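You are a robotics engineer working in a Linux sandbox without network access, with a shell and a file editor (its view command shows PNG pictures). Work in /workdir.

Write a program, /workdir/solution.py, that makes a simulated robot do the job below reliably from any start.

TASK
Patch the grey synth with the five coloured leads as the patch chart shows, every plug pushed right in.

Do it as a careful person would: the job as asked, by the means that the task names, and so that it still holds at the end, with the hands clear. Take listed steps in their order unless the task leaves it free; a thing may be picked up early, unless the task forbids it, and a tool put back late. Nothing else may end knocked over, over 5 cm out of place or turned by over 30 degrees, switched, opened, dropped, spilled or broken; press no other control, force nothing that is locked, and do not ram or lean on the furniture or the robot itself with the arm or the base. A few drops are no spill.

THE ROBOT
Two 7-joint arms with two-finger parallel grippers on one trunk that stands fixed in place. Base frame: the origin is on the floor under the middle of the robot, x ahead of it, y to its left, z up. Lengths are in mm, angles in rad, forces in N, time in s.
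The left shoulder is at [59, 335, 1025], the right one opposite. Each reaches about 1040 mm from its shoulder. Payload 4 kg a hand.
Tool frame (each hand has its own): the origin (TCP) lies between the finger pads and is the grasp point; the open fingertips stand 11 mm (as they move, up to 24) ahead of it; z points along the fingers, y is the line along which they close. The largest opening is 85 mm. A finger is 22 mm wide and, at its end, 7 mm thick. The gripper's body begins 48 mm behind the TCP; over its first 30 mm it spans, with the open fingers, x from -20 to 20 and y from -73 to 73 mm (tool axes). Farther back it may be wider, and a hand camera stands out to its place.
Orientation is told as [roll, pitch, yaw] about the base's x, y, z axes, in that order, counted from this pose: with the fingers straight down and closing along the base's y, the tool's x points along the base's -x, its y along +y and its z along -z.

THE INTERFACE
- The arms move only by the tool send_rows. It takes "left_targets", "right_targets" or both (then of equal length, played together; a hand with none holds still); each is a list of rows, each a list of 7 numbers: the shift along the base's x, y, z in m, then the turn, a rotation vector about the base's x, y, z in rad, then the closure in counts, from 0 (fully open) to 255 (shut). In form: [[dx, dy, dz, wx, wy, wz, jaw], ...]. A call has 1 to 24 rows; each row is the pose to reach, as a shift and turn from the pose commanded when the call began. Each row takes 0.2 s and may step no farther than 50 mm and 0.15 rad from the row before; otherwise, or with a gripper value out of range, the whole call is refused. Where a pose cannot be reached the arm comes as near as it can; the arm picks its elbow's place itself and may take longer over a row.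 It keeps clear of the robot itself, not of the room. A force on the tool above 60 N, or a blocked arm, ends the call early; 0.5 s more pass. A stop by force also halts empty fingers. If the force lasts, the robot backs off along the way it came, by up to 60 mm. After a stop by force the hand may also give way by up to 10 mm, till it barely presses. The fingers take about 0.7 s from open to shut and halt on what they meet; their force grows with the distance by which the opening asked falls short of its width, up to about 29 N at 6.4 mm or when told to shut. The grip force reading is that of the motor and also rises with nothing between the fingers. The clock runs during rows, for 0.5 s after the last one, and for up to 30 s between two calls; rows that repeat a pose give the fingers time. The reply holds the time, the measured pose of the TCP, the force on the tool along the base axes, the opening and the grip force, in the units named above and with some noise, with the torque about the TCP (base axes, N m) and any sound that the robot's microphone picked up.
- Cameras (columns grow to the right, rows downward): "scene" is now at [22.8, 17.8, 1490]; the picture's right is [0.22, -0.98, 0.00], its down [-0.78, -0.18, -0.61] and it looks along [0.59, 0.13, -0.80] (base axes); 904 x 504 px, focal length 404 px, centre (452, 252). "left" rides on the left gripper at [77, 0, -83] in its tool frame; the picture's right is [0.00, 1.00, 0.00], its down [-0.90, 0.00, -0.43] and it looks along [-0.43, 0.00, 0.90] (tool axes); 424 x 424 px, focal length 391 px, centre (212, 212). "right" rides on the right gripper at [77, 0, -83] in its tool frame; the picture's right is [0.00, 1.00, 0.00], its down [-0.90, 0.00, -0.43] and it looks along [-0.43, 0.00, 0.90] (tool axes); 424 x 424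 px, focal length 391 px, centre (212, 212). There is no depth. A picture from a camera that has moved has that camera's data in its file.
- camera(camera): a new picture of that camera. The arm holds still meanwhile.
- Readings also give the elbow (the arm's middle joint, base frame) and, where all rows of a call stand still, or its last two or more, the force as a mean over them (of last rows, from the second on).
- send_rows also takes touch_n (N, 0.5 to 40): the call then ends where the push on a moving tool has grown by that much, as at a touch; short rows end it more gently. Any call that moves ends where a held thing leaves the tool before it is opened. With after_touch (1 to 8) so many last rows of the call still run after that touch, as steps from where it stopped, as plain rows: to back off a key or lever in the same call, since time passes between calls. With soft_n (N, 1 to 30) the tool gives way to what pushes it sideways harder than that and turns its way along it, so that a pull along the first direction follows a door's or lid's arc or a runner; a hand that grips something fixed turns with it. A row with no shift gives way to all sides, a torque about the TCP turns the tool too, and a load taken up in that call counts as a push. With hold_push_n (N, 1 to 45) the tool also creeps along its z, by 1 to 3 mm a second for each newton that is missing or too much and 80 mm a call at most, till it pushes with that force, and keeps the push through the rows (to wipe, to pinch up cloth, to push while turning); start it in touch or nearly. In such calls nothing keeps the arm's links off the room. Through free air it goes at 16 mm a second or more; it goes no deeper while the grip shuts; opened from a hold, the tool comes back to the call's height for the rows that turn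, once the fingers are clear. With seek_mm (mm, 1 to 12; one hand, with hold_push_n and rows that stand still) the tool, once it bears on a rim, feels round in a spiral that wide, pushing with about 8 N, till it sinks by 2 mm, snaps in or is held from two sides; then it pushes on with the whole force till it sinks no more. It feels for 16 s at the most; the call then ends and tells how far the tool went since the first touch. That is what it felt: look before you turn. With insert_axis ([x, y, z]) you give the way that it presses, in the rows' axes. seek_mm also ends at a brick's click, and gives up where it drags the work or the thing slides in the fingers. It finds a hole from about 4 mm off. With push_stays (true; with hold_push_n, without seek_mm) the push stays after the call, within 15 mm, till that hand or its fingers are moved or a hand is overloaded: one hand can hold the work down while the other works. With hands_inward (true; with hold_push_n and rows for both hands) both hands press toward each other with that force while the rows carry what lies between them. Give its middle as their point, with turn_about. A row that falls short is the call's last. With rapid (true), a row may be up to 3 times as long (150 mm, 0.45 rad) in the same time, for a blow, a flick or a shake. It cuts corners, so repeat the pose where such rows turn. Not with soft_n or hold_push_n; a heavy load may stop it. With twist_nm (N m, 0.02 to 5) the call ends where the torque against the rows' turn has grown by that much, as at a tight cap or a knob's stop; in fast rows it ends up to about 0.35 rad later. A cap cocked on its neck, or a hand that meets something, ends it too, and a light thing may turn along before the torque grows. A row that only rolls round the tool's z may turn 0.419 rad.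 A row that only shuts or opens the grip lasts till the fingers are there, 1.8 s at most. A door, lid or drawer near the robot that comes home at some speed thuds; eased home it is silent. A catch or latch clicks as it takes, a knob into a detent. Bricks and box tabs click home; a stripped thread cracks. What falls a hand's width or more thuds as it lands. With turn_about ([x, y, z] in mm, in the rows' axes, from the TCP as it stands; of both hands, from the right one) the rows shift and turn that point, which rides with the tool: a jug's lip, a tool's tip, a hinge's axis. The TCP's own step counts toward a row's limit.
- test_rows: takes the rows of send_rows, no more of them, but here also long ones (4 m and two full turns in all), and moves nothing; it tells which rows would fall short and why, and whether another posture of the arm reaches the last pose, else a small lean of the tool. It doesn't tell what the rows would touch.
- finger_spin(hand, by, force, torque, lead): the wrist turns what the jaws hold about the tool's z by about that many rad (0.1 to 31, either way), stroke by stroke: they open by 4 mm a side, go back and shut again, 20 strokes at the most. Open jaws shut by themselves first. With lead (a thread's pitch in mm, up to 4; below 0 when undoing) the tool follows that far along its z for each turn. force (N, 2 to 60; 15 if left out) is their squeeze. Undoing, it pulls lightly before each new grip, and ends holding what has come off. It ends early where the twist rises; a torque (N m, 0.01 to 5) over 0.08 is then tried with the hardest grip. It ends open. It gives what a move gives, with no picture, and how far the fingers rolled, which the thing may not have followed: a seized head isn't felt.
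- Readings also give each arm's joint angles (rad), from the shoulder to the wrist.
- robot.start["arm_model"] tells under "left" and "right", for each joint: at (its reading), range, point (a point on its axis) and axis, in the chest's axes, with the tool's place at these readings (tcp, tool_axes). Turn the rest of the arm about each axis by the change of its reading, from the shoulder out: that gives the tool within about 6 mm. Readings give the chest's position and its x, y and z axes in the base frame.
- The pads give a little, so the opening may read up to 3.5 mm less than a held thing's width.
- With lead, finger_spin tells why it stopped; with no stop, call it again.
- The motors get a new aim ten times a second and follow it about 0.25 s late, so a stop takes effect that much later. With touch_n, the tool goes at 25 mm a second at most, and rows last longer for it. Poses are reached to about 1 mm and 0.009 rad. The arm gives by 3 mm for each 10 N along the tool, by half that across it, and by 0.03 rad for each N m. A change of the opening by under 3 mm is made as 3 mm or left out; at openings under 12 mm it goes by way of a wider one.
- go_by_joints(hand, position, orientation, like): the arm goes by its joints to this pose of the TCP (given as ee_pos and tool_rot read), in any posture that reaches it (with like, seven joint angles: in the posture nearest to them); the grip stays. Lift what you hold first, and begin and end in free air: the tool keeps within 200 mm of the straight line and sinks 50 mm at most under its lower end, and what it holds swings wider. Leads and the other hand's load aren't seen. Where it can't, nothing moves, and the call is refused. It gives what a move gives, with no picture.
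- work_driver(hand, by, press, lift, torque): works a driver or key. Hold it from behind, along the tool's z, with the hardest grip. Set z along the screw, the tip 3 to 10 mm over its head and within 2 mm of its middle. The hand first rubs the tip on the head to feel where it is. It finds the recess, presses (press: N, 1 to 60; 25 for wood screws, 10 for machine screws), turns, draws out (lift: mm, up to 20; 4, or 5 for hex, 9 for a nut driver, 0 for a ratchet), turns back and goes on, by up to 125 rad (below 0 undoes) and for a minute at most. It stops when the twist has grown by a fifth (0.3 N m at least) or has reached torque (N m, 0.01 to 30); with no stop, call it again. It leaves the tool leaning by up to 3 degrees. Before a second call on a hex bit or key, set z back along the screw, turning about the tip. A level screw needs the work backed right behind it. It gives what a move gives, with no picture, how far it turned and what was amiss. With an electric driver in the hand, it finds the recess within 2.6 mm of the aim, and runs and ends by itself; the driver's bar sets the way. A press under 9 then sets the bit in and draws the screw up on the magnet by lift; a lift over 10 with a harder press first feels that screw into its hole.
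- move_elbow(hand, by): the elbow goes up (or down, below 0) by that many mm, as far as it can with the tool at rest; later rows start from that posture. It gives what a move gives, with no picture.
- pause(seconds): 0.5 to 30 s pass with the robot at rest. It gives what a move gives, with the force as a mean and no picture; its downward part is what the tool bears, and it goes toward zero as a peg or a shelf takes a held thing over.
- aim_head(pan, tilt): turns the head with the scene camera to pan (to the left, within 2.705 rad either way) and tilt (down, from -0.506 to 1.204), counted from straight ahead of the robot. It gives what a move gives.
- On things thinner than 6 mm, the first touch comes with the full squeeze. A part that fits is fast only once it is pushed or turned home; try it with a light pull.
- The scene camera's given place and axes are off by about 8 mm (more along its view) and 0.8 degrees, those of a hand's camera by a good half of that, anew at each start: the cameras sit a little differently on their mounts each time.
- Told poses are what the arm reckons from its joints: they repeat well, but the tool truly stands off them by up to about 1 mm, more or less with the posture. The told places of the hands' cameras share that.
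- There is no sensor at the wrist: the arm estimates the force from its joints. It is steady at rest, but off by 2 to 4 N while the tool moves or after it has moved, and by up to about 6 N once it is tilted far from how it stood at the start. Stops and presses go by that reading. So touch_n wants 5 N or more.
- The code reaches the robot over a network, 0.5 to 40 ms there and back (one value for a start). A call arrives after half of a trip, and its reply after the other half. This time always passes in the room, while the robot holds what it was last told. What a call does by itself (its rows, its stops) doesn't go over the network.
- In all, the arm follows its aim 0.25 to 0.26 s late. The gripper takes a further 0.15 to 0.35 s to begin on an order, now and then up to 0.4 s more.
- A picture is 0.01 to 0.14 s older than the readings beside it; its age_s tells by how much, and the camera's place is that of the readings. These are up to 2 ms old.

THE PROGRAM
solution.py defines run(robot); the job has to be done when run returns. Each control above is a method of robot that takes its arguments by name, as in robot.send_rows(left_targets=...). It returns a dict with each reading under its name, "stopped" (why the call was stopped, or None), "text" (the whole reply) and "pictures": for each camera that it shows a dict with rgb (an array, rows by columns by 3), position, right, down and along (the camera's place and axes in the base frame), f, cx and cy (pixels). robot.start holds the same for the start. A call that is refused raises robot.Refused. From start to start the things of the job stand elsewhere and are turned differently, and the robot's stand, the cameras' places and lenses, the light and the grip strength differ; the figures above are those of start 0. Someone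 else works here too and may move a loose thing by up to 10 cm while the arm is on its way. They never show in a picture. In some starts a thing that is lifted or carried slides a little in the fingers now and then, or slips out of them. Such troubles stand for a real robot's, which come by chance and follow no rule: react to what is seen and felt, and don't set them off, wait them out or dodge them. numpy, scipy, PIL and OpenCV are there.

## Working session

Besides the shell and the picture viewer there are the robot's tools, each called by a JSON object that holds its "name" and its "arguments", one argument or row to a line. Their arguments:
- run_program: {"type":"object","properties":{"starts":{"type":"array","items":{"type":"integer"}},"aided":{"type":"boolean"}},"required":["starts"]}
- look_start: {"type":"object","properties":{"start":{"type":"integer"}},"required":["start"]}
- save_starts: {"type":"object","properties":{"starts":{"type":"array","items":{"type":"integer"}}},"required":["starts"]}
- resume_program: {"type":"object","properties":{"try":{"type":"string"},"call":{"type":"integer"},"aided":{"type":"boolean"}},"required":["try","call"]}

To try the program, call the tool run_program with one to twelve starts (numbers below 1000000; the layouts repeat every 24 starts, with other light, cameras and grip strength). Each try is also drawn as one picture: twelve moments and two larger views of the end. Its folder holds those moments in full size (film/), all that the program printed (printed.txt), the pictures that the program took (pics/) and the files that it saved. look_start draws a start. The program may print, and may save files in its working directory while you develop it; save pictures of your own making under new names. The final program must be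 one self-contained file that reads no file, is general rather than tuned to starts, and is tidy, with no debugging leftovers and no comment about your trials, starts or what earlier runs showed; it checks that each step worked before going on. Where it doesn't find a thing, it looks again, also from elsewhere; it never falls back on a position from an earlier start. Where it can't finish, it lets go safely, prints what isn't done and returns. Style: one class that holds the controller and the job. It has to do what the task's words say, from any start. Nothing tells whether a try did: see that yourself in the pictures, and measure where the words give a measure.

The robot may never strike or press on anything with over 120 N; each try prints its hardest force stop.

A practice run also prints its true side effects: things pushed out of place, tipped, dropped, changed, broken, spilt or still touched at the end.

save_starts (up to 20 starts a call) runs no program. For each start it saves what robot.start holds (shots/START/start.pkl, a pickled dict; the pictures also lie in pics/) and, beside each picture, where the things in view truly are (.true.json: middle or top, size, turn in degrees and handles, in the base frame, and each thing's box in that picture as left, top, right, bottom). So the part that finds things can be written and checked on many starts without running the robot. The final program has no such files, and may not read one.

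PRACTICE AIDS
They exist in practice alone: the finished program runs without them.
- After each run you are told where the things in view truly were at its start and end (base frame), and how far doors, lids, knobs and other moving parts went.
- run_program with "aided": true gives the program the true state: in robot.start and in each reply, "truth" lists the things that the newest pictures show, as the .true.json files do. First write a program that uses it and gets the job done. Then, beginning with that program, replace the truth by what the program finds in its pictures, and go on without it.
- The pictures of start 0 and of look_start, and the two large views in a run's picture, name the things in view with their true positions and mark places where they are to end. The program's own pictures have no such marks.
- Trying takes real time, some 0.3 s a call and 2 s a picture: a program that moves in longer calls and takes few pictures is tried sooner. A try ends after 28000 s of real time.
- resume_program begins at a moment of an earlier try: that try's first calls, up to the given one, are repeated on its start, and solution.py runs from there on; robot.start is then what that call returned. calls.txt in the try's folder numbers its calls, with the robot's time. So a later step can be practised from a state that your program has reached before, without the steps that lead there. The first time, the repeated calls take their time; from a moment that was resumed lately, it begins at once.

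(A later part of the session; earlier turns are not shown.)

{"name": "run_program", "arguments": {
  "starts": [0,1,8,13],
  "aided": true
}}

```text
start 0: the program ran to its end; ended at 511 s after 324 calls; force stops 0; side effects: pressed on wallx+ with the arm or base; picture: runs/010_start0/film.png
truly, at the start (base frame, mm): green patch lead middle [604.0, 402.0, 733.0]; green plug middle [698.0, 408.0, 736.0], turned -99.0 degrees; green plug middle [692.0, 366.0, 736.0], turned -99.0 degrees; red patch lead middle [557.0, 262.0, 733.0]; red plug middle [629.0, 322.0, 736.0], turned -63.0 degrees; red plug middle [648.0, 284.0, 736.0], turned -63.0 degrees; white patch lead middle [522.0, 154.0, 733.0]; white plug middle [616.0, 149.0, 736.0], turned -105.0 degrees; white plug middle [605.0, 109.0, 736.0], turned -105.0 degrees; yellow patch lead middle [470.0, 30.0, 733.0]; yellow plug middle [562.0, 52.0, 736.0], turned -90.0 degrees; yellow plug middle [562.0, 10.0, 736.0], turned -90.0 degrees; blue patch lead middle [518.0, -37.0, 733.0]; blue plug middle [609.0, -62.0, 736.0], turned -119.0 degrees; blue plug middle [589.0, -99.0, 736.0], turned -119.0 degrees; patch synth middle [726.0, 75.0, 780.0], turned -87.0 degrees
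truly, at the end (base frame, mm): green patch lead middle [548.0, 94.0, 743.0]; green plug middle [543.0, 218.0, 736.0], turned -11.0 degrees; green plug middle [665.0, 63.0, 767.0], turned -87.0 degrees; red patch lead middle [563.0, 195.0, 760.0]; red plug middle [658.0, 196.0, 802.0], turned -88.0 degrees; red plug middle [631.0, 245.0, 736.0], turned -46.0 degrees; white patch lead middle [580.0, 28.0, 749.0]; white plug middle [638.0, 139.0, 736.0], turned -48.0 degrees; white plug middle [670.0, -51.0, 767.0], turned -88.0 degrees; yellow patch lead middle [585.0, 97.0, 760.0]; yellow plug middle [659.0, 177.0, 767.0], turned -87.0 degrees; yellow plug middle [666.0, 44.0, 802.0], turned -87.0 degrees; blue patch lead middle [557.0, 4.0, 744.0]; blue plug middle [667.0, 25.0, 767.0], turned -87.0 degrees; blue plug middle [592.0, -99.0, 736.0], turned -143.0 degrees; patch synth middle [726.0, 75.0, 780.0], turned -87.0 degrees

start 1: the program ran to its end; ended at 276 s after 179 calls; force stops 0; side effects: none; picture: runs/010_start1/film.png
truly, at the start (base frame, mm): green patch lead middle [603.0, 371.0, 733.0]; green plug middle [693.0, 398.0, 736.0], turned -85.0 degrees; green plug middle [696.0, 356.0, 736.0], turned -85.0 degrees; red patch lead middle [508.0, 251.0, 733.0]; red plug middle [602.0, 258.0, 736.0], turned -99.0 degrees; red plug middle [595.0, 216.0, 736.0], turned -99.0 degrees; white patch lead middle [515.0, 157.0, 733.0]; white plug middle [605.0, 129.0, 736.0], turned -120.0 degrees; white plug middle [584.0, 93.0, 736.0], turned -120.0 degrees; yellow patch lead middle [488.0, 25.0, 733.0]; yellow plug middle [579.0, 51.0, 736.0], turned -87.0 degrees; yellow plug middle [581.0, 9.0, 736.0], turned -87.0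 degrees; blue patch lead middle [483.0, -102.0, 733.0]; blue plug middle [576.0, -87.0, 736.0], turned -94.0 degrees; blue plug middle [573.0, -129.0, 736.0], turned -94.0 degrees; black piano key middle [527.0, -696.0, 744.0], turned -93.0 degrees
truly, at the end (base frame, mm): green patch lead middle [603.0, 371.0, 733.0]; red patch lead middle [593.0, 194.0, 769.0]; red plug middle [671.0, 130.0, 767.0], turned -99.0 degrees; white patch lead middle [561.0, 8.0, 772.0]; white plug middle [650.0, -1.0, 802.0], turned -99.0 degrees; white plug middle [647.0, -20.0, 767.0], turned -99.0 degrees; yellow patch lead middle [488.0, 38.0, 733.0]; yellow plug middle [579.0, 53.0, 736.0], turned -91.0 degrees; yellow plug middle [579.0, 30.0, 736.0], turned -85.0 degrees; blue patch lead middle [483.0, -102.0, 733.0]; blue plug middle [576.0, -87.0, 736.0], turned -94.0 degrees; blue plug middle [573.0, -129.0, 736.0], turned -94.0 degrees; patch synth middle [728.0, 92.0, 780.0], turned -99.0 degrees; lamp arm middle [608.0, -238.0, 759.0], turned -100.0 degrees; straight model leg middle [715.0, -244.0, 769.0], turned -105.0 degrees; model head middle [511.0, -256.0, 740.0], turned -60.0 degrees

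start 8: the program ran to its end; ended at 247 s after 192 calls; force stops 0; side effects: none; picture: runs/010_start8/film.png
truly, at the start (base frame, mm): green patch lead middle [596.0, 414.0, 733.0]; green plug middle [687.0, 392.0, 736.0], turned -116.0 degrees; green plug middle [668.0, 354.0, 736.0], turned -116.0 degrees; red patch lead middle [494.0, 269.0, 733.0]; red plug middle [585.0, 295.0, 736.0], turned -87.0 degrees; red plug middle [585.0, 253.0, 736.0], turned -84.0 degrees; white patch lead middle [461.0, 182.0, 733.0]; white plug middle [551.0, 188.0, 736.0], turned -95.0 degrees; white plug middle [553.0, 174.0, 736.0], turned -87.0 degrees; yellow patch lead middle [509.0, 97.0, 736.0]; yellow plug middle [593.0, 111.0, 737.0], turned 108.0 degrees; yellow plug middle [602.0, 85.0, 736.0], turned 77.0 degrees; blue patch lead middle [517.0, 23.0, 733.0]; blue plug middle [616.0, 3.0, 736.0], turned -110.0 degrees; blue plug middle [586.0, -27.0, 736.0], turned -106.0 degrees; model head middle [511.0, -206.0, 740.0], turned -60.0 degrees
truly, at the end (base frame, mm): green patch lead middle [596.0, 414.0, 733.0]; green plug middle [687.0, 392.0, 736.0], turned -116.0 degrees; green plug middle [668.0, 354.0, 736.0], turned -116.0 degrees; red patch lead middle [582.0, 198.0, 743.0]; red plug middle [600.0, 301.0, 736.0], turned -33.0 degrees; red plug middle [695.0, 182.0, 767.0], turned -103.0 degrees; white patch lead middle [392.0, 158.0, 731.0]; white plug middle [487.0, 181.0, 736.0], turned -84.0 degrees; white plug middle [478.0, 152.0, 736.0], turned -77.0 degrees; yellow patch lead middle [509.0, 97.0, 735.0]; yellow plug middle [592.0, 112.0, 737.0], turned 108.0 degrees; yellow plug middle [602.0, 85.0, 736.0], turned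 77.0 degrees; blue patch lead middle [568.0, 93.0, 746.0]; blue plug middle [678.0, 108.0, 767.0], turned -103.0 degrees; blue plug middle [593.0, -20.0, 736.0], turned -151.0 degrees; patch synth middle [749.0, 141.0, 780.0], turned -103.0 degrees

start 13: the program ran to its end; ended at 583 s after 373 calls; force stops 0; side effects: none; picture: runs/010_start13/film.png
truly, at the start (base frame, mm): green patch lead middle [591.0, 367.0, 733.0]; green plug middle [676.0, 406.0, 736.0], turned -78.0 degrees; green plug middle [685.0, 365.0, 736.0], turned -78.0 degrees; red patch lead middle [525.0, 209.0, 733.0]; red plug middle [601.0, 263.0, 736.0], turned -68.0 degrees; red plug middle [617.0, 224.0, 736.0], turned -68.0 degrees; white patch lead middle [484.0, 88.0, 734.0]; white plug middle [553.0, 151.0, 736.0], turned -58.0 degrees; white plug middle [573.0, 115.0, 736.0], turned -63.0 degrees; yellow patch lead middle [538.0, 50.0, 733.0]; yellow plug middle [632.0, 55.0, 736.0], turned -100.0 degrees; yellow plug middle [625.0, 13.0, 736.0], turned -100.0 degrees; blue patch lead middle [612.0, -125.0, 733.0]; blue plug middle [705.0, -136.0, 736.0], turned -110.0 degrees; blue plug middle [691.0, -175.0, 736.0], turned -110.0 degrees; model head middle [511.0, -255.0, 740.0], turned -60.0 degrees
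truly, at the end (base frame, mm): green patch lead middle [593.0, 191.0, 745.0]; green plug middle [615.0, 318.0, 736.0], turned -20.0 degrees; green plug middle [696.0, 123.0, 767.0], turned -101.0 degrees; red patch lead middle [628.0, 228.0, 765.0]; red plug middle [720.0, 254.0, 802.0], turned -100.0 degrees; white patch lead middle [580.0, -1.0, 745.0]; white plug middle [583.0, 100.0, 736.0], turned -10.0 degrees; white plug middle [675.0, 11.0, 767.0], turned -100.0 degrees; yellow patch lead middle [624.0, 180.0, 764.0]; yellow plug middle [717.0, 235.0, 767.0], turned -100.0 degrees; yellow plug middle [693.0, 104.0, 802.0], turned -101.0 degrees; blue patch lead middle [612.0, -125.0, 733.0]; blue plug middle [705.0, -136.0, 736.0], turned -110.0 degrees; blue plug middle [691.0, -175.0, 736.0], turned -110.0 degrees; patch synth middle [758.0, 121.0, 780.0], turned -101.0 degrees; lamp arm middle [609.0, -237.0, 759.0], turned -100.0 degrees
```

```bash
cd /workdir && ls && wc -l src/* && cat src/a_head.py src/b_move.py
```

```text
ba0.py
ba1.py
base.py
exp.py
lay.py
map999.png
mk.sh
mo.py
mont.py
pics
rec.py
runs
shots
solution.py
src
start0
syn.py
t_ch.py
t_ch0.py
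t_col.py
t_hand.py
t_map.py
t_plan.py
t_plug.py
t_syn.py
v
  131 src/a_head.py
   64 src/b_move.py
  192 src/c_see.py
   94 src/d_map.py
  164 src/e_plan.py
  197 src/f_act.py
   45 src/z_dbg.py
  887 total
"""Patches the synth as its chart shows, one plug at a time, with the left hand.

Lengths are in mm, angles in rad. A hand pose is [x, y, z, yaw, roll, tilt]: the camera side of the
hand faces the heading yaw, the fingers point ahead by tilt, and the hand leans to its right by roll.
Places at the synth are (u, d, h): right of the panel's middle, in front of it and over the table.
"""
from functools import cache
from types import SimpleNamespace

import cv2
import numpy as np
from scipy import ndimage
from scipy.optimize import least_squares
from scipy.spatial.transform import Rotation

TABLE = 730.0
UP = np.array([0.0, 0.0, 1.0])

# The hand, in its tool frame.
TCP = np.zeros(3)
LENS = np.array([77.0, 0.0, -83.0])
FINGER_REACH, FINGER_HALF_WIDTH = 23.5, 11.0
OPEN, FOR_PLUG, FOR_CORD, SHUT = 0, 196, 214, 255
# Cross-sections (z, x from, x to, half-width in y) of the nearly shut hand and wrist, and of the camera.
HAND_SECTIONS = ((23, -11, 11, 18), (0, -13, 13, 25), (-26, -16, 16, 41), (-62, -16, 16, 64), (-90, -36, 36, 46),
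                 (-140, -42, 42, 42), (-160, -48, 80, 50), (-360, -48, 48, 55))
CAMERA_SECTIONS = ((-72, 55, 102, 24), (-115, 55, 112, 24))
TILT = np.radians(15)
LEAN = np.radians(30)

# The synth. Jacks 0 to 6 are the upper row and 7 to 13 the lower one, each from the left.
SYNTH_HALF_WIDTH, SYNTH_DEPTH, SYNTH_HEIGHT = 158.0, 99.0, 100.0
JACKS = np.array([(-123.5 + 38 * k + 19 * row, 0, 72.5 - 35 * row) for row in (0, 1) for k in range(7)])

# The chart draws the panel enlarged on a leaning card, its upper jacks at this height.
CHART_SCALE, CHART_LEAN, CHART_HEIGHT = 1.3, np.radians(30), 125.0

# A plug, along its axis from its middle.
PIN_TIP, BARREL_FRONT, BARREL_BACK, BOOT_END = 27.0, 13.0, -17.0, -27.0
PLUG_RADIUS = 6.0
LEAD_LENGTH = 320.0     # from the middle of one plug to that of the other

CARRY_HEIGHT = 95.0
SNAG_FORCE = 8.0
ROOM = 19.0             # free space that the fingers need beside a plug's axis

# Hue, its tolerance and the saturation of the coloured leads.
HUES = {'red': (2, 14, 0.66), 'yellow': (46, 11, 0.72), 'green': (130, 35, 0.44), 'blue': (219, 20, 0.60)}
COLOURS = (*HUES, 'white')


def ahead(yaw):
    return np.array([np.cos(yaw), np.sin(yaw), 0.0])


def hand_axes(yaw, roll, tilt):
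    return Rotation.from_euler('ZXY', [yaw, roll, -tilt]).as_matrix() * [1, -1, -1]


def nearest_turn(angle, reference):
    """The same direction as angle, within half a turn of reference."""
    return reference + (angle - reference + np.pi) % (2 * np.pi) - np.pi


def grid(*ranges):
    """All combinations of the given values, one to a row."""
    return np.stack(np.meshgrid(*ranges, indexing='ij'), -1).reshape(-1, len(ranges)).astype(float)


def span(half, step):
    return np.arange(-half, half + step / 2, step)


def placed(points, poses):
    """Points (ahead, left, ...) of a thing at each of its poses (x, y, yaw): poses by points by coordinates."""
    points, poses = np.asarray(points, float), np.atleast_2d(poses)
    cos, sin = np.cos(poses[:, 2:3]), np.sin(poses[:, 2:3])
    result = np.repeat(points[None], len(poses), 0)
    result[..., 0] = poses[:, 0:1] + cos * points[:, 0] - sin * points[:, 1]
    result[..., 1] = poses[:, 1:2] + sin * points[:, 0] + cos * points[:, 1]
    return result


def relative(points, pose):
    """How far ahead and to the left of a pose (x, y, yaw) the points are."""
    return placed(points[:, :2] - pose[:2], [0, 0, -pose[2]])[0].T


def polyline(*corners, step=4.0):
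    return np.concatenate([np.linspace(a, b, 2 + int(np.linalg.norm(np.subtract(b, a)) / step))
                           for a, b in zip(corners, corners[1:])])


def hand_outline():
    """Points along the edges of the hand, in its tool frame."""
    return np.concatenate([polyline(*[(section[x], y * section[3], section[0]) for section in sections], step=12)
                           for sections in (HAND_SECTIONS, CAMERA_SECTIONS) for x in (1, 2) for y in (-1, 0, 1)])


def sample(image, pixels):
    """The image's values at pixels (..., column and row); zero outside it."""
    return ndimage.map_coordinates(image, np.moveaxis(pixels[..., ::-1], -1, 0), order=1)


def tints(rgb):
    """For each coloured lead, how well each pixel fits its colour, from 0 to 1; then hue and saturation."""
    hue, saturation, value = cv2.split(cv2.cvtColor(rgb / np.float32(255), cv2.COLOR_RGB2HSV))
    saturation = saturation * value / (value + 0.05)
    fits = {}
    for colour, (middle, tolerance, full) in HUES.items():
        off = np.abs((hue - middle + 180) % 360 - 180)
        fits[colour] = np.clip((saturation / full - 0.2) / 0.65, 0, 1) * np.clip(3 - 2.5 * off / tolerance, 0, 1)
    return fits, hue, saturation


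class Patcher:
    def __init__(self, robot):
        self.robot = robot
        self.state = robot.start
        self.jaw = OPEN
        self.mount = np.zeros(6)      # how the hand camera truly sits: shift and turn in its own axes
        self.panel = None             # x, y and yaw of the foot of the panel's middle
        self.sightings = []           # (view, jack, pixel)
        self.patch = {}               # colour: its two jacks
        self.filled = {}              # jack: colour
        self.wall = None              # the y of the wall on the left
        self.edge = None              # the x of the table's front edge
        self.map = None
        self.setbacks = []            # (colour, x and y) of plugs that could not be had
        self.outline = hand_outline()

    # ------------------------------------------------------------------ moving

    def tool(self, hand='left'):
        """The measured place and axes of a tool."""
        turn = Rotation.from_euler('xyz', self.state[hand + '_tool_rot']).as_matrix()
        return np.array(self.state[hand + '_ee_pos'], float), turn * [-1, 1, -1]

    def pose(self, point=TCP):
        """The left hand's pose, told for a point of its tool frame, with the yaw as the wrist is wound."""
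        place, axes = self.tool()
        yaw, roll, pitch = Rotation.from_matrix(axes * [1, -1, -1]).as_euler('ZXY')
        return np.r_[place + axes @ point, nearest_turn(yaw, -self.state['left_joint angles'][6]), roll, -pitch]

    def send(self, rows, **options):
        self.state = self.robot.send_rows(left_targets=[[*map(float, row), self.jaw] for row in rows], **options)

    def travel(self, *stops, point=TCP, step=45.0, rest=1, **options):
        """Takes a point of the tool through the poses given. Tells whether it arrived."""
        poses = [self.pose(point)]
        for stop in np.array(stops, float):
            turn = np.abs(stop[3:] - poses[-1][3:]).sum()
            way = np.linalg.norm(stop[:3] - poses[-1][:3]) + turn * np.linalg.norm(point)
            poses += list(np.linspace(poses[-1], stop, 2 + int(max(way / step, turn / 0.14)))[1:])
        frames = [(pose[:3] - hand_axes(*pose[3:]) @ point, hand_axes(*pose[3:])) for pose in poses]
        frames += frames[-1:] * rest
        for first in range(0, len(frames) - 1, 20):
            (place, axes), *following = frames[first:first + 21]
            self.send([np.r_[(p - place) / 1000, Rotation.from_matrix(a @ axes.T).as_rotvec()] for p, a in following],
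                      **options)
            if self.state['stopped'] or np.linalg.norm(self.tool()[0] - following[-1][0]) > 12:
                return False
        miss = self.pose(point) - poses[-1]
        return np.linalg.norm(miss[:3]) < 4 and np.linalg.norm(miss[3:]) < 0.04

    def settle(self, pose, point=TCP):
        """Takes out what is left between the measured pose and the one wanted."""
        for _ in range(2):
            miss = self.pose(point) - pose
            if np.linalg.norm(miss[:3]) > 0.4 or np.linalg.norm(miss[3:]) > 0.006:
                self.travel(pose, point=point, step=5)

    def nudge(self, shift, step=2.5, rest=2):
        """Shifts the commanded pose, which differs from the measured one while the hand pushes."""
        count = 1 + int(np.linalg.norm(shift) / step)
        self.send([np.r_[np.asarray(shift) * min(k / count, 1) / 1000, 0, 0, 0] for k in range(1, count + rest + 1)])

    def set_jaw(self, jaw):
        self.jaw = jaw
        self.send([np.zeros(6)] * 2)
        return self.state['left_grip_width']

    def force(self):
        return np.array(self.state['left_wrist_force'], float)

    def clear_the_stage(self):
        """Parks the right hand, and turns the left one so that its camera is on the far side."""
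        shift = (np.array([380, -400, 1120]) - self.tool('right')[0]) / 1000
        count = 1 + int(np.linalg.norm(shift) / 0.045)
        self.state = self.robot.send_rows(
            right_targets=[[*map(float, shift * k / count), 0, 0, 0, OPEN] for k in range(1, count + 1)])
        start = self.pose()
        place = [450, min(start[1], 280), 1080]
        self.travel([*place, *start[3:]], [*place, 0, 0, 0])
```

```bash
cd /workdir && cat src/c_see.py
```

```text
    # ------------------------------------------------------------------ pictures

    def look(self, camera='left'):
        """A new picture, with its colour cast taken out."""
        picture = self.robot.camera(camera=camera)['pictures'][camera]
        rgb = np.asarray(picture['rgb'], np.float32)
        grey = rgb.mean(2)
        neutral = (grey > 40) & (grey < 235) & (np.ptp(rgb, axis=2) < 0.25 * grey)
        if neutral.sum() > 500:
            rgb = rgb / np.median(rgb[neutral] / grey[neutral][:, None], 0)
        return SimpleNamespace(
            rgb=cv2.GaussianBlur(rgb, (0, 0), 0.6), on_hand=camera == 'left', tool=self.tool(),
            place=np.array(picture['position'], float), f=picture['f'],
            axes=np.array([picture['right'], picture['down'], picture['along']], float).T,
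            centre=np.array([picture['cx'], picture['cy']]) - 0.5)

    def look_from(self, place, yaw, tilt):
        """A picture with the hand's camera at that place."""
        self.jaw = OPEN
        self.travel([*place, yaw, 0, tilt], point=LENS, rest=3)
        return self.look()

    def project(self, view, points):
        seen = (points - view.place) @ view.axes
        if view.on_hand:
            seen = (seen - self.mount[:3]) @ Rotation.from_rotvec(self.mount[3:]).as_matrix()
        return view.centre + view.f * seen[..., :2] / np.maximum(seen[..., 2:], 1)

    # ------------------------------------------------------------------ the synth

    def at(self, places):
        """Base coordinates of places (u, d, h)."""
        x, y, yaw = self.panel
        return [x, y, TABLE] + np.asarray(places, float) @ [ahead(yaw - np.pi / 2), -ahead(yaw), UP]

    def local(self, points):
        """The places (u, d, h) of points in base coordinates."""
        x, y, yaw = self.panel
        return (np.asarray(points, float) - [x, y, TABLE]) @ np.transpose([ahead(yaw - np.pi / 2), -ahead(yaw), UP])

    def best_pose(self, view, parts, poses):
        """The pose (x, y, yaw) at which a model fits a view best, and its score.

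        Each part is a set of points (ahead, left, height), an image and the weight of its mean at these points.
        """
        scores = np.concatenate([
            sum(weight * sample(image, self.project(view, placed(points + TABLE * UP, some))).mean(1)
                for points, image, weight in parts)
            for some in np.array_split(poses, 1 + len(poses) // 10000)])
        return poses[scores.argmax()], scores.max()

    def match_synth(self, view, poses):
        """Fits a grey box with brown cheeks to a view, starting from the best of the poses given."""
        red, green, blue = cv2.split(view.rgb)
        warm = (red - blue) / (red + blue + 20)
        brown = np.clip(warm / 0.2, 0, 1) * np.clip((red - green) / (red + green + 20) / 0.08, 0, 1)
        cheeks = np.r_[grid(np.linspace(5, 90, 7), (-154, 154), [100]), grid([-1], (-154, 154), np.linspace(10, 90, 7))]
        beside = np.r_[grid((15, 45, 80), (-140, 140), [97]), grid([0], (-140, 140), (20, 50, 80))]
        lid = grid((8, 30, 88), np.linspace(-135, 135, 10), [97])
        parts = (cheeks, brown, 1), (beside, brown, -0.7), (lid, np.clip(-warm / 0.06, -1, 1), 0.4)
        rough, _ = self.best_pose(view, parts, poses)
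        return self.best_pose(view, parts, rough + grid(span(16, 2), span(8, 1), span(0.1, 0.01)))

    def read_chart(self, view):
        """Which jacks the chart's drawing of the panel joins by each colour; None if it doesn't read clearly."""
        def drawn(places):
            down = CHART_SCALE * (JACKS[0, 2] - places[:, 2])
            return np.c_[-down * np.sin(CHART_LEAN), -CHART_SCALE * places[:, 0], CHART_HEIGHT - down * np.cos(CHART_LEAN)]
        fits, _, saturation = tints(view.rgb)
        grey = view.rgb.mean(2)
        light = grey / cv2.medianBlur(np.clip(grey, 1, 255).astype(np.uint8), 41)
        marked = np.maximum.reduce([*fits.values(), np.clip(2.2 - 2.5 * light, 0, 1)])
        bluish = np.clip((view.rgb[..., 2] - view.rgb[..., 0]) / (grey + 10) / 0.15, 0, 1) * (1 - marked)
        dots = np.concatenate([JACKS + [u, 0, h] for u, h in ((0, 0), (3, 0), (-3, 0), (0, 3), (0, -3))])
        band, paper = grid((-138, -104, 124, 138), [0], (68, 82)), grid((-138, -124, 104, 140), [0], (30, 44))
        parts = ((drawn(dots), marked, 1), (drawn(JACKS + [19, 0, 0]), marked, -0.5),
                 (drawn(band), bluish, 0.4), (drawn(paper), bluish, -0.4))
        rough, _ = self.best_pose(view, parts, grid(np.arange(780, 1060, 8), np.arange(-100, 480, 6), span(0.42, 0.06)))
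        pose, score = self.best_pose(view, parts, rough + grid(span(12, 2), span(6, 1), span(0.06, 0.015)))
        pixels = self.project(view, placed(drawn(dots) + TABLE * UP, pose)[0])
        fits['white'] = np.clip(2.5 * light - 1.6, 0, 1) * (saturation < 0.2)
        patch = {}
        for colour, fit in fits.items():
            rows = sample(fit, pixels).reshape(-1, 2, len(JACKS) // 2).mean(0)
            second, first = np.sort(rows)[:, -2:].T
            if score < 0.7 or (first < 0.4).any() or (second > first / 2).any():
                return None
            patch[colour] = (int(rows[0].argmax()), int(rows[1].argmax()) + len(JACKS) // 2)
        self.chart = pose
        return patch if len(set(sum(patch.values(), ()))) == 2 * len(patch) else None

    def find_patch(self, overview):
        """Reads the chart until two pictures agree."""
        self.chart = self.panel + [220, 0, 0]
        readings = [self.read_chart(overview)]
        for aside, back in ((0, 330), (-70, 340), (70, 340), (-140, 360), (140, 360), (0, 300)):
            place = [self.chart[0] - back, min(self.chart[1] + aside, self.wall - 120), TABLE + 430]
            patch = self.read_chart(self.look_from(place, 0, 1.05))
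            if patch and patch in readings:
                return patch
            readings.append(patch)
        raise RuntimeError('the chart could not be read')

    def find_edges(self, view):
        """The y of the dark gap between the table and the wall on its left, and the x of its front edge."""
        light = np.log(view.rgb.mean(2) + 5)
        along = np.linspace(450, 800, 36)
        gap, _ = self.best_pose(view, ((grid(along, [0], [0]), light, -1), (grid(along, (-16, 16), [0]), light, 1)),
                                    grid([0], np.arange(self.panel[1] + 220, 680, 2), [0]))
        along = self.panel[1] + np.linspace(-250, 200, 46)
        edge, _ = self.best_pose(view, ((grid([8], along, [0]), light, 1), (grid((-8, -20), along, [0]), light, -1)),
                                    grid(np.arange(250, self.panel[0] - 150, 2), [0], [0]))
        return gap[1], edge[0]

    def sight_jacks(self, view, reach=4):
        """Sightings of the empty jacks that show within reach of where they are expected."""
        across, step = span(7 + reach, 0.25), 0.25
        patch = grid(across, [0], across)
        ring = np.clip((np.hypot(*np.meshgrid(span(7, step), span(7, step))) - 5.5) / 0.8 + 0.5, 0, 1)
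        grey, found = view.rgb.mean(2), []
        for jack in set(range(len(JACKS))) - set(self.filled):
            pixels = self.project(view, self.at(JACKS[jack] + patch))
            if pixels.min() < 0 or pixels.max() > len(grey) - 1:
                continue
            fit = cv2.matchTemplate(sample(grey, pixels).reshape(len(across), -1), ring.astype(np.float32),
                                    cv2.TM_CCOEFF_NORMED)
            best = np.unravel_index(fit.argmax(), fit.shape)
            if fit.max() > 0.7 and 0 < min(best) and max(best) < len(fit) - 1:
                u, h = np.array(ndimage.center_of_mass(np.maximum(fit - fit.max() + 0.04, 0))) * step - reach
                found.append((view, jack, self.project(view, self.at(JACKS[jack] + [u, 0, h]))))
        return found

    def fit_panel(self):
        """Fits the panel's pose and the camera's seat to all sightings. Gives the usual miss in pixels."""
        def misses(values):
            self.panel, self.mount = values[:3], values[3:]
            jacks = self.at(JACKS)
            return np.concatenate([self.project(view, jacks[jack]) - pixel for view, jack, pixel in self.sightings]
                                  + [self.mount / ([8] * 3 + [0.016] * 3)])
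        fit = least_squares(misses, np.r_[self.panel, self.mount], loss='soft_l1',
                            x_scale=[1, 1, 0.005] + [1] * 3 + [0.005] * 3)
        return np.median(np.abs(misses(fit.x)))

    def follow_panel(self, view):
        """Takes up small shifts of the synth. Tells whether its jacks are still about where they were."""
        sightings, before = self.sight_jacks(view, 5), self.panel

        def misses(panel):
            self.panel = panel
            return np.concatenate([self.project(view, self.at(JACKS[jack])) - pixel for _, jack, pixel in sightings]
                                  + [(panel - before) / [4, 4, 0.006]])
        self.panel = least_squares(misses, before, loss='soft_l1', x_scale=[1, 1, 0.005]).x
        return bool(sightings)

    def find_panel(self):
        """Finds the synth with the head camera, then measures its jacks with the hand's. Gives the head's view."""
        anywhere = grid(np.arange(480, 880, 10), np.arange(-200, 520, 5), span(0.7, 0.07))
        for pan, hand_y in ((0.25, 340), (0.05, 340), (0.4, -150)):
            self.travel([360, hand_y, 1120, 0, 0, 0])
            self.state = self.robot.aim_head(pan=pan, tilt=0.85)
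            overview = self.look('scene')
            self.panel, score = self.match_synth(overview, anywhere)
            if score < 0.5:
                continue
            rough, (gap, edge) = self.panel, self.find_edges(overview)
            view = self.look_from(self.at([0, 150, 340]), rough[2], 0.78)
            self.panel, _ = self.match_synth(view, rough + grid(span(40, 4), span(40, 3), span(0.16, 0.02)))
            self.sightings = self.sight_jacks(view, 9)
            if len(self.sightings) < 2:
                continue
            self.fit_panel()
            for u, turn in ((-70, 0), (0, 0.5), (0, -0.5), (70, 0)):
                view = self.look_from(self.at([u, 110, 215]), self.panel[2] / 2 + turn, 0.78)
                self.sightings += self.sight_jacks(view, 7)
                miss = self.fit_panel()
            if miss < 1 and len(self.sightings) > 7:
                self.edge, self.wall = [edge, gap - 15] + (self.panel - rough)[:2]
                return overview
        raise RuntimeError('the synth was not found')

    def barrel_ends(self, view, colour, middle, axes):
        """Where a barrel's front and back show, along the first of the axes, against a plug at middle."""
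        image = np.log(view.rgb.mean(2) + 5) if colour == 'white' else tints(view.rgb)[0][colour]
        ends = []
        for end, strips in ((BARREL_FRONT, (2.8, 3.6, 4.4)), (BARREL_BACK - 1, (4.2, 4.7, 5.2))):
            along = end + span(9, 0.1)
            points = middle + grid(along, (*strips, *np.negative(strips)), [0]) @ axes.T
            profile = sample(image, self.project(view, points)).reshape(len(along), -1).mean(1)
            fall = ndimage.gaussian_filter1d(profile, 5, order=1, mode='nearest') * -np.sign(end)
            ends.append(along[fall.argmax()] if fall.max() > 0.004 else np.nan)
        return np.array(ends)
```

```bash
cd /workdir && cat src/d_map.py src/e_plan.py
```

```text
    # ------------------------------------------------------------------ the leads on the table

    def read_map(self, layer, points):
        return sample(layer, points[..., :2] - self.map.corner)

    def draw_map(self, view, fresh=0.0):
        """Enters a view in the map where no view has looked more steeply down, and in a cone fresh wide."""
        pixels = self.project(view, self.map.points).astype(np.float32)
        rows, columns = (np.indices(view.rgb.shape[:2]) - view.centre[::-1, None, None]) / view.f
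        clear = np.uint8((rows < 0.09) | (np.abs(columns) < 0.3))
        hidden = [grid((-161, 161), (3, -102), (0, 102))]
        hidden += [JACKS[jack] + grid((-8, 8), (0, 42), (-8, 8)) for jack in self.filled]
        for box in hidden:
            cv2.fillConvexPoly(clear, cv2.convexHull(np.int32(self.project(view, self.at(box)).round())), 0)
        seen = cv2.remap(clear, pixels, None, cv2.INTER_NEAREST) > 0
        rgb = cv2.remap(view.rgb, pixels, None, cv2.INTER_LINEAR)
        layers, hue, saturation = tints(rgb)
        light = rgb.mean(2)
        nearest_seen = ndimage.distance_transform_edt(~seen[2::5, 2::5], return_distances=False, return_indices=True)
        ground = ndimage.percentile_filter(light[2::5, 2::5][tuple(nearest_seen)], 66, 15)
        ground = cv2.resize(ground, light.shape[::-1]) + 1
        layers['white'] = np.clip((light / ground - 1.06) / 0.3, 0, 1) * np.clip(3 - 10 * saturation, 0, 1)
        tan = np.uint8((saturation > 0.3) & (np.abs(hue - 28) < 13) & seen & (self.map.points[..., 0] > self.edge + 25))
        layers['foreign'] = cv2.dilate(cv2.erode(tan, np.ones((7, 7))), np.ones((35, 35)))
        slant = np.linalg.norm(self.map.points[..., :2] - view.place[:2], axis=2) / (view.place[2] - TABLE)
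        better = seen & (slant < np.maximum(self.map.slant, fresh))
        self.map.slant[better] = slant[better]
        for name, layer in layers.items():
            self.map.layers.setdefault(name, np.zeros(seen.shape, np.float32))[better] = layer[better]

    def survey(self, height=370, out=90):
        """Maps the table round the synth, a pixel to the mm. Tells whether the synth is where it was."""
        corner = np.round(self.panel[:2]) - [400, 450]
        x, y = np.meshgrid(np.arange(620) + corner[0], np.arange(900) + corner[1])
        self.map = SimpleNamespace(corner=corner, layers={}, slant=np.full(x.shape, np.inf),
                                   points=np.dstack([x, y, np.full(x.shape, TABLE + PLUG_RADIUS)]))
        places = self.at([(-190, out, height), (0, out + 30, height), (190, out, height)])
        places[:, 1] = np.minimum(places[:, 1], self.wall - 110)
        views = [self.look_from(place, 0, 0.52) for place in places[::1 if self.pose()[1] > self.panel[1] else -1]]
        for view in views:
            self.draw_map(view)
        return any(self.sight_jacks(view) for view in views)

    def match_plug(self, colour, poses):
        """How well a plug of that colour fits the map at each pose (x, y, yaw)."""
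        barrel = grid(np.linspace(-15.5, 11.5, 10), (-4.5, -2, 0, 2, 4.5))
        tail = grid(np.arange(-40, -18, 3), [0])
        sides = grid(np.linspace(-15, 11, 8), (-7.5, 7.5))
        ends = np.r_[grid((14.5, 17, 21), (-4.5, -3, 3, 4.5)), grid((-19, -23, -27), (-6, 6))]
        return sum(weight * self.read_map(self.map.layers[colour], placed(points, poses)).mean(1)
                   for points, weight in ((barrel, 0.75), (tail, 0.25), (sides, -0.4), (ends, -0.6)))

    def loose_plugs(self, colour):
        """The plugs of that colour that the map shows on the table."""
        thick = cv2.blur(self.map.layers[colour], (9, 9)) > 0.7
        thick &= cv2.blur(self.map.layers[colour], (35, 35)) < 0.62
        spots = self.map.points[::2, ::2, :2][thick[::2, ::2]]
        if not len(spots):
            return []
        poses = np.array([(x, y, yaw) for x, y in spots for yaw in np.arange(0, 2 * np.pi, np.pi / 15)])
        scores = np.concatenate([self.match_plug(colour, some) for some in np.array_split(poses, 1 + len(poses) // 9999)])
        plugs = []
        while len(plugs) < 2 - list(self.filled.values()).count(colour) and scores.max() > 0.35:
            pose = poses[scores.argmax()]
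            for size in (1, 0.25):
                trials = pose + size * grid(span(3, 1), span(3, 1), span(0.16, 0.04))
                fits = self.match_plug(colour, trials)
                pose = trials[fits.argmax()]
            along, aside = relative(poses, pose)
            scores[(np.abs(along) < 25) & (np.abs(aside) < 9)] = 0
            if fits.max() > 0.5:
                plugs.append(SimpleNamespace(colour=colour, pose=pose, score=fits.max()))
        return plugs

    def mapped_points(self, colour):
        """The x and y of points on the lead of that colour."""
        mask = cv2.morphologyEx(np.uint8(self.map.layers[colour] > 0.45), cv2.MORPH_OPEN, np.ones((2, 2)))
        _, labels, stats, _ = cv2.connectedComponentsWithStats(mask)
        solid = (mask > 0) & (stats[labels, cv2.CC_STAT_AREA] > 30) & (self.map.points[..., 0] > self.edge + 10)
        return self.map.points[::2, ::2, :2][solid[::2, ::2]]

    def trace_cord(self, plug):
        """Poses (x, y, yaw toward the plug) along the cord behind a plug, 5 mm apart."""
        layer = cv2.GaussianBlur(self.map.layers[plug.colour], (0, 0), 1.2)
        turns, feeler = span(0.45, 0.05), grid((-3, -6, -9, -12, -15), [0])
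        path = [plug.pose + BOOT_END * ahead(plug.pose[2])]
        while len(path) < 32:
            fits = self.read_map(layer, placed(feeler, path[-1] + np.outer(turns, UP))).mean(1) - 0.25 * np.abs(turns)
            if fits.max() < 0.2:
                break
            yaw = path[-1][2] + turns[fits.argmax()]
            path.append(np.r_[path[-1][:2], yaw] - 5 * ahead(yaw))

    # ------------------------------------------------------------------ choosing the next plug

    @staticmethod
    def grasp_pose(pose, tilt=TILT, front=BARREL_FRONT - 4):
        """The hand's pose with its fingertips just over the table, reaching to front ahead of a pose (x, y, yaw)."""
        low = FINGER_REACH * np.cos(tilt) + FINGER_HALF_WIDTH * np.sin(tilt)
        fore = FINGER_REACH * np.sin(tilt) + FINGER_HALF_WIDTH * np.cos(tilt)
        place = np.r_[pose[:2], TABLE + low + 0.8] + ahead(pose[2]) * (front - fore)
        return np.r_[place, nearest_turn(pose[2], -0.4), 0, tilt]

    def collides(self, pose):
        """Whether the hand at that pose would meet the wall, the synth, a seated plug or someone else's things."""
        points = pose[:3] + self.outline @ hand_axes(*pose[3:]).T
        u, d, h = self.local(points).T
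        hit = (np.abs(u) < SYNTH_HALF_WIDTH + 4) & (d < 5) & (d > -SYNTH_DEPTH - 4) & (h < SYNTH_HEIGHT + 4)
        for jack in self.filled:
            hit |= (np.abs(u - JACKS[jack, 0]) < 12) & (d > 0) & (d < 42) & (h < JACKS[jack, 2] + 9)
        hit |= (h < 85) & (self.read_map(self.map.layers['foreign'], points) > 0.5)
        return hit.any() or points[:, 1].max() > self.wall

    @staticmethod
    def clearance(pose, points, own=False):
        """The distance from the axis of a plug at that pose to the nearest of the points on a lead."""
        along, aside = relative(points, pose)
        distance = np.hypot(along - np.clip(along, -10, 15), aside)
        itself = (np.abs(aside) < 4) & (along > 10) & (along < PIN_TIP + 4)
        if own:
            itself |= (along < BARREL_FRONT + 4) & (np.abs(aside) < 9.5 + 0.6 * np.maximum(-20 - along, 0))
        return distance[~itself].min(initial=100)

    def room_at(self, pose, colour):
        return min(self.clearance(pose, self.mapped_points(other), other == colour) for other in COLOURS)

    @staticmethod
    def lean_for(jack, filled):
        """The roll that keeps the fingers off the plugs above a jack; None if there are plugs on both sides."""
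        sides = [np.sign(JACKS[jack, 0] - JACKS[other, 0]) for other in filled
                 if JACKS[other, 2] > JACKS[jack, 2] and abs(JACKS[other, 0] - JACKS[jack, 0]) < 30]
        return None if len(sides) == 2 else LEAN * sum(sides)

    def on_table(self, *places):
        """The x and y of places (u, d)."""
        return self.at(np.c_[np.array(places, float), np.zeros(len(places))])[:, :2]

    def loop_shape(self, jacks):
        """Points below a lead that has both its plugs in."""
        left, right = np.sort(JACKS[list(jacks), 0])
        middle, half = (left + right) / 2, max(22, 0.32 * (right - left))
        depth = 182 - 0.1 * (right - left)
        return polyline(*self.on_table((left, 0), (left, 45), (middle - half, depth - 35), (middle, depth),
                                       (middle + half, depth - 35), (right, 45), (right, 0)))

    def trailing_shape(self, jack, pose):
        """Where a loose plug at pose is drawn when the other one goes to a jack, and points below the lead then."""
        u = JACKS[jack, 0]
        anchor, socket, boot = self.on_table((u, 150), (u, 0), (u, 50))
        offset = pose[:2] - anchor
        place = anchor + offset * np.clip(np.linalg.norm(offset), 110, 190) / np.linalg.norm(offset)
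        bend = self.on_table((u, 180))[0]
        bend = place + (bend - place) * 160 / np.linalg.norm(bend - place)
        yaw = np.arctan2(*(place - bend)[::-1])
        return np.r_[place, yaw], polyline(socket, boot, bend, place + BARREL_FRONT * ahead(yaw)[:2])

    def stages(self, colour):
        """The states that a lead may pass through, its present one first, and the moves between them.

        A move is (plug's pose, jack, next state, cost); the cost is for a plug that is hard to get at and for
        a cord that would come to cross itself.
        """
        def move(pose, jack, stage, cost=0.0):
            failures = sum(other == colour and np.linalg.norm(place - pose[:2]) < 15 for other, place in self.setbacks)
            return pose, jack, stage, cost + 0.7 * failures + self.collides(self.grasp_pose(pose))
        empty = [jack for jack in self.patch[colour] if jack not in self.filled]
        poses = [plug.pose for plug in self.loose_plugs(colour)]
        now = SimpleNamespace(points=self.mapped_points(colour), jacks=[], moves=[], doubt=3)
        done = SimpleNamespace(points=self.loop_shape(self.patch[colour]), jacks=empty, moves=[], doubt=7)
        stages = [now, done]
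        for index, pose in enumerate(poses):
            for jack in empty:
                if len(empty) == 1 or len(poses) == 1:
                    now.moves.append(move(pose, jack, 1))
                    continue
                other, last = poses[1 - index], sum(empty) - jack
                trailed, points = self.trailing_shape(jack, other)
                side = np.sign(relative(other[None], pose)[1][0])
                crossed = side * (JACKS[jack, 0] - self.local(np.r_[other[:2], 0])[0]) < 20
                twisted = side * (JACKS[jack, 0] - JACKS[last, 0]) < 0
                stages.append(SimpleNamespace(points=points, jacks=[jack], moves=[move(trailed, last, 1, 0.02)], doubt=10))
                now.moves.append(move(pose, jack, len(stages) - 1, 0.4 * crossed + 0.03 * twisted))
        return stages

    def plan(self):
        """The plug and jack that begin the order in which plugs are least likely to lie under or beside other leads."""
        leads = [self.stages(colour) for colour in COLOURS]

        @cache
        def risk(lead, stage, index, other, other_stage):
            mine, theirs = leads[lead][stage], leads[other][other_stage]
            room = self.clearance(mine.moves[index][0], theirs.points, other == lead)
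            return 1 / (1 + np.exp((room - ROOM) / max(mine.doubt, theirs.doubt)))

        @cache
        def best(state):
            filled = [*self.filled, *(jack for stages, stage in zip(leads, state) for jack in stages[stage].jacks)]
            waiting = sum(stage > 1 for stage in state)
            options = []
            for lead, stage in enumerate(state):
                for index, (pose, jack, following, cost) in enumerate(leads[lead][stage].moves):
                    lean = self.lean_for(jack, filled)
                    if lean is None:
                        return 100, None
                    cost += max(risk(lead, stage, index, *other) for other in enumerate(state))
                    cost = cost * (1 + 0.01 * len(filled)) + 0.15 * bool(lean) + 0.05 * waiting
                    cost += best((*state[:lead], following, *state[lead + 1:]))[0]
                    options.append((cost, (SimpleNamespace(colour=COLOURS[lead], pose=pose), jack)))
            shut_in = any(self.lean_for(jack, filled) is None
                          for jacks in self.patch.values() for jack in jacks if jack not in filled)
            return min(options, key=lambda option: option[0], default=(100 * shut_in, None))
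        cost, step = best((0,) * len(leads))
        self.note('plan cost', round(cost, 2))
        return step if cost < 100 else None

    def plan_drag(self, plug):
        """Where to pinch the cord of a plug that is hard to get at, and the poses to draw that place through."""
        cord = self.trace_cord(plug)
        own = self.mapped_points(plug.colour)
        others = np.concatenate([self.mapped_points(colour) for colour in COLOURS if colour != plug.colour])
        leg = np.r_[polyline(plug.pose + 15 * ahead(plug.pose[2]), cord[0]), cord]
        moving = np.linalg.norm(own[:, None] - leg[:, :2], axis=2).min(1, initial=100) < 8
        fixed = np.r_[others, own[~moving]]
        seated = [jack for jack in self.patch[plug.colour] if jack in self.filled]
        options = []
        for index in range(3, len(cord), 2):
            pinch, length = cord[index], 5 * index - BOOT_END
            along, aside = relative(fixed, pinch)
            room = np.hypot(np.maximum(np.abs(along) - 4, 0), aside).min(initial=100)
            if room < 16 or pinch[0] < self.edge + 10 or self.collides(self.pinch_pose(pinch)):
                continue
            for direction, distance in grid(np.arange(0, 2 * np.pi, np.pi / 8), (45, 80, 120)):
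                path, end = [pinch], plug.pose
                for part in np.linspace(0.2, 1, 5):
                    place = pinch[:2] + part * distance * ahead(direction)[:2]
                    yaw = nearest_turn(np.arctan2(*(end[:2] - place)[::-1]), path[-1][2])
                    end = np.r_[place, yaw] + np.linalg.norm(plug.pose[:2] - pinch[:2]) * ahead(yaw)
                    path.append(np.r_[place, yaw])
                if np.cos(direction - pinch[2]) > 0.45 or min(place[0], end[0] - 30) < self.edge + 15:
                    continue
                cost = 0.002 * length + 0.001 * distance + max(0, 24 - room) / 30
                cost += 1 / (1 + np.exp((self.clearance(end, fixed) - ROOM - 5) / 8))
                cost += 0.4 * (min(self.clearance(pose, others) for pose in path) < 12)
                for jack in seated:
                    boot, anchor = self.on_table((JACKS[jack, 0], 40), (JACKS[jack, 0], 150))
                    cost += 10 * (np.linalg.norm(place - boot) > 0.75 * (LEAD_LENGTH - 27 - length))
                    cost += 0.004 * abs(np.linalg.norm(end[:2] - anchor) - 150)
                options.append((cost, path, end))
        for cost, path, end in sorted(options, key=lambda option: option[0]):
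            if cost < 10 and not any(map(self.collides, [self.grasp_pose(end), *map(self.pinch_pose, path)])):
                self.note('drag plan', round(cost, 2), 'pinch', self.uv(path[0]), 'to', self.uv(path[-1]), 'plug to', self.uv(end))
        return None

    def pinch_pose(self, pose):
        return self.grasp_pose(pose, 0, FINGER_HALF_WIDTH)
```

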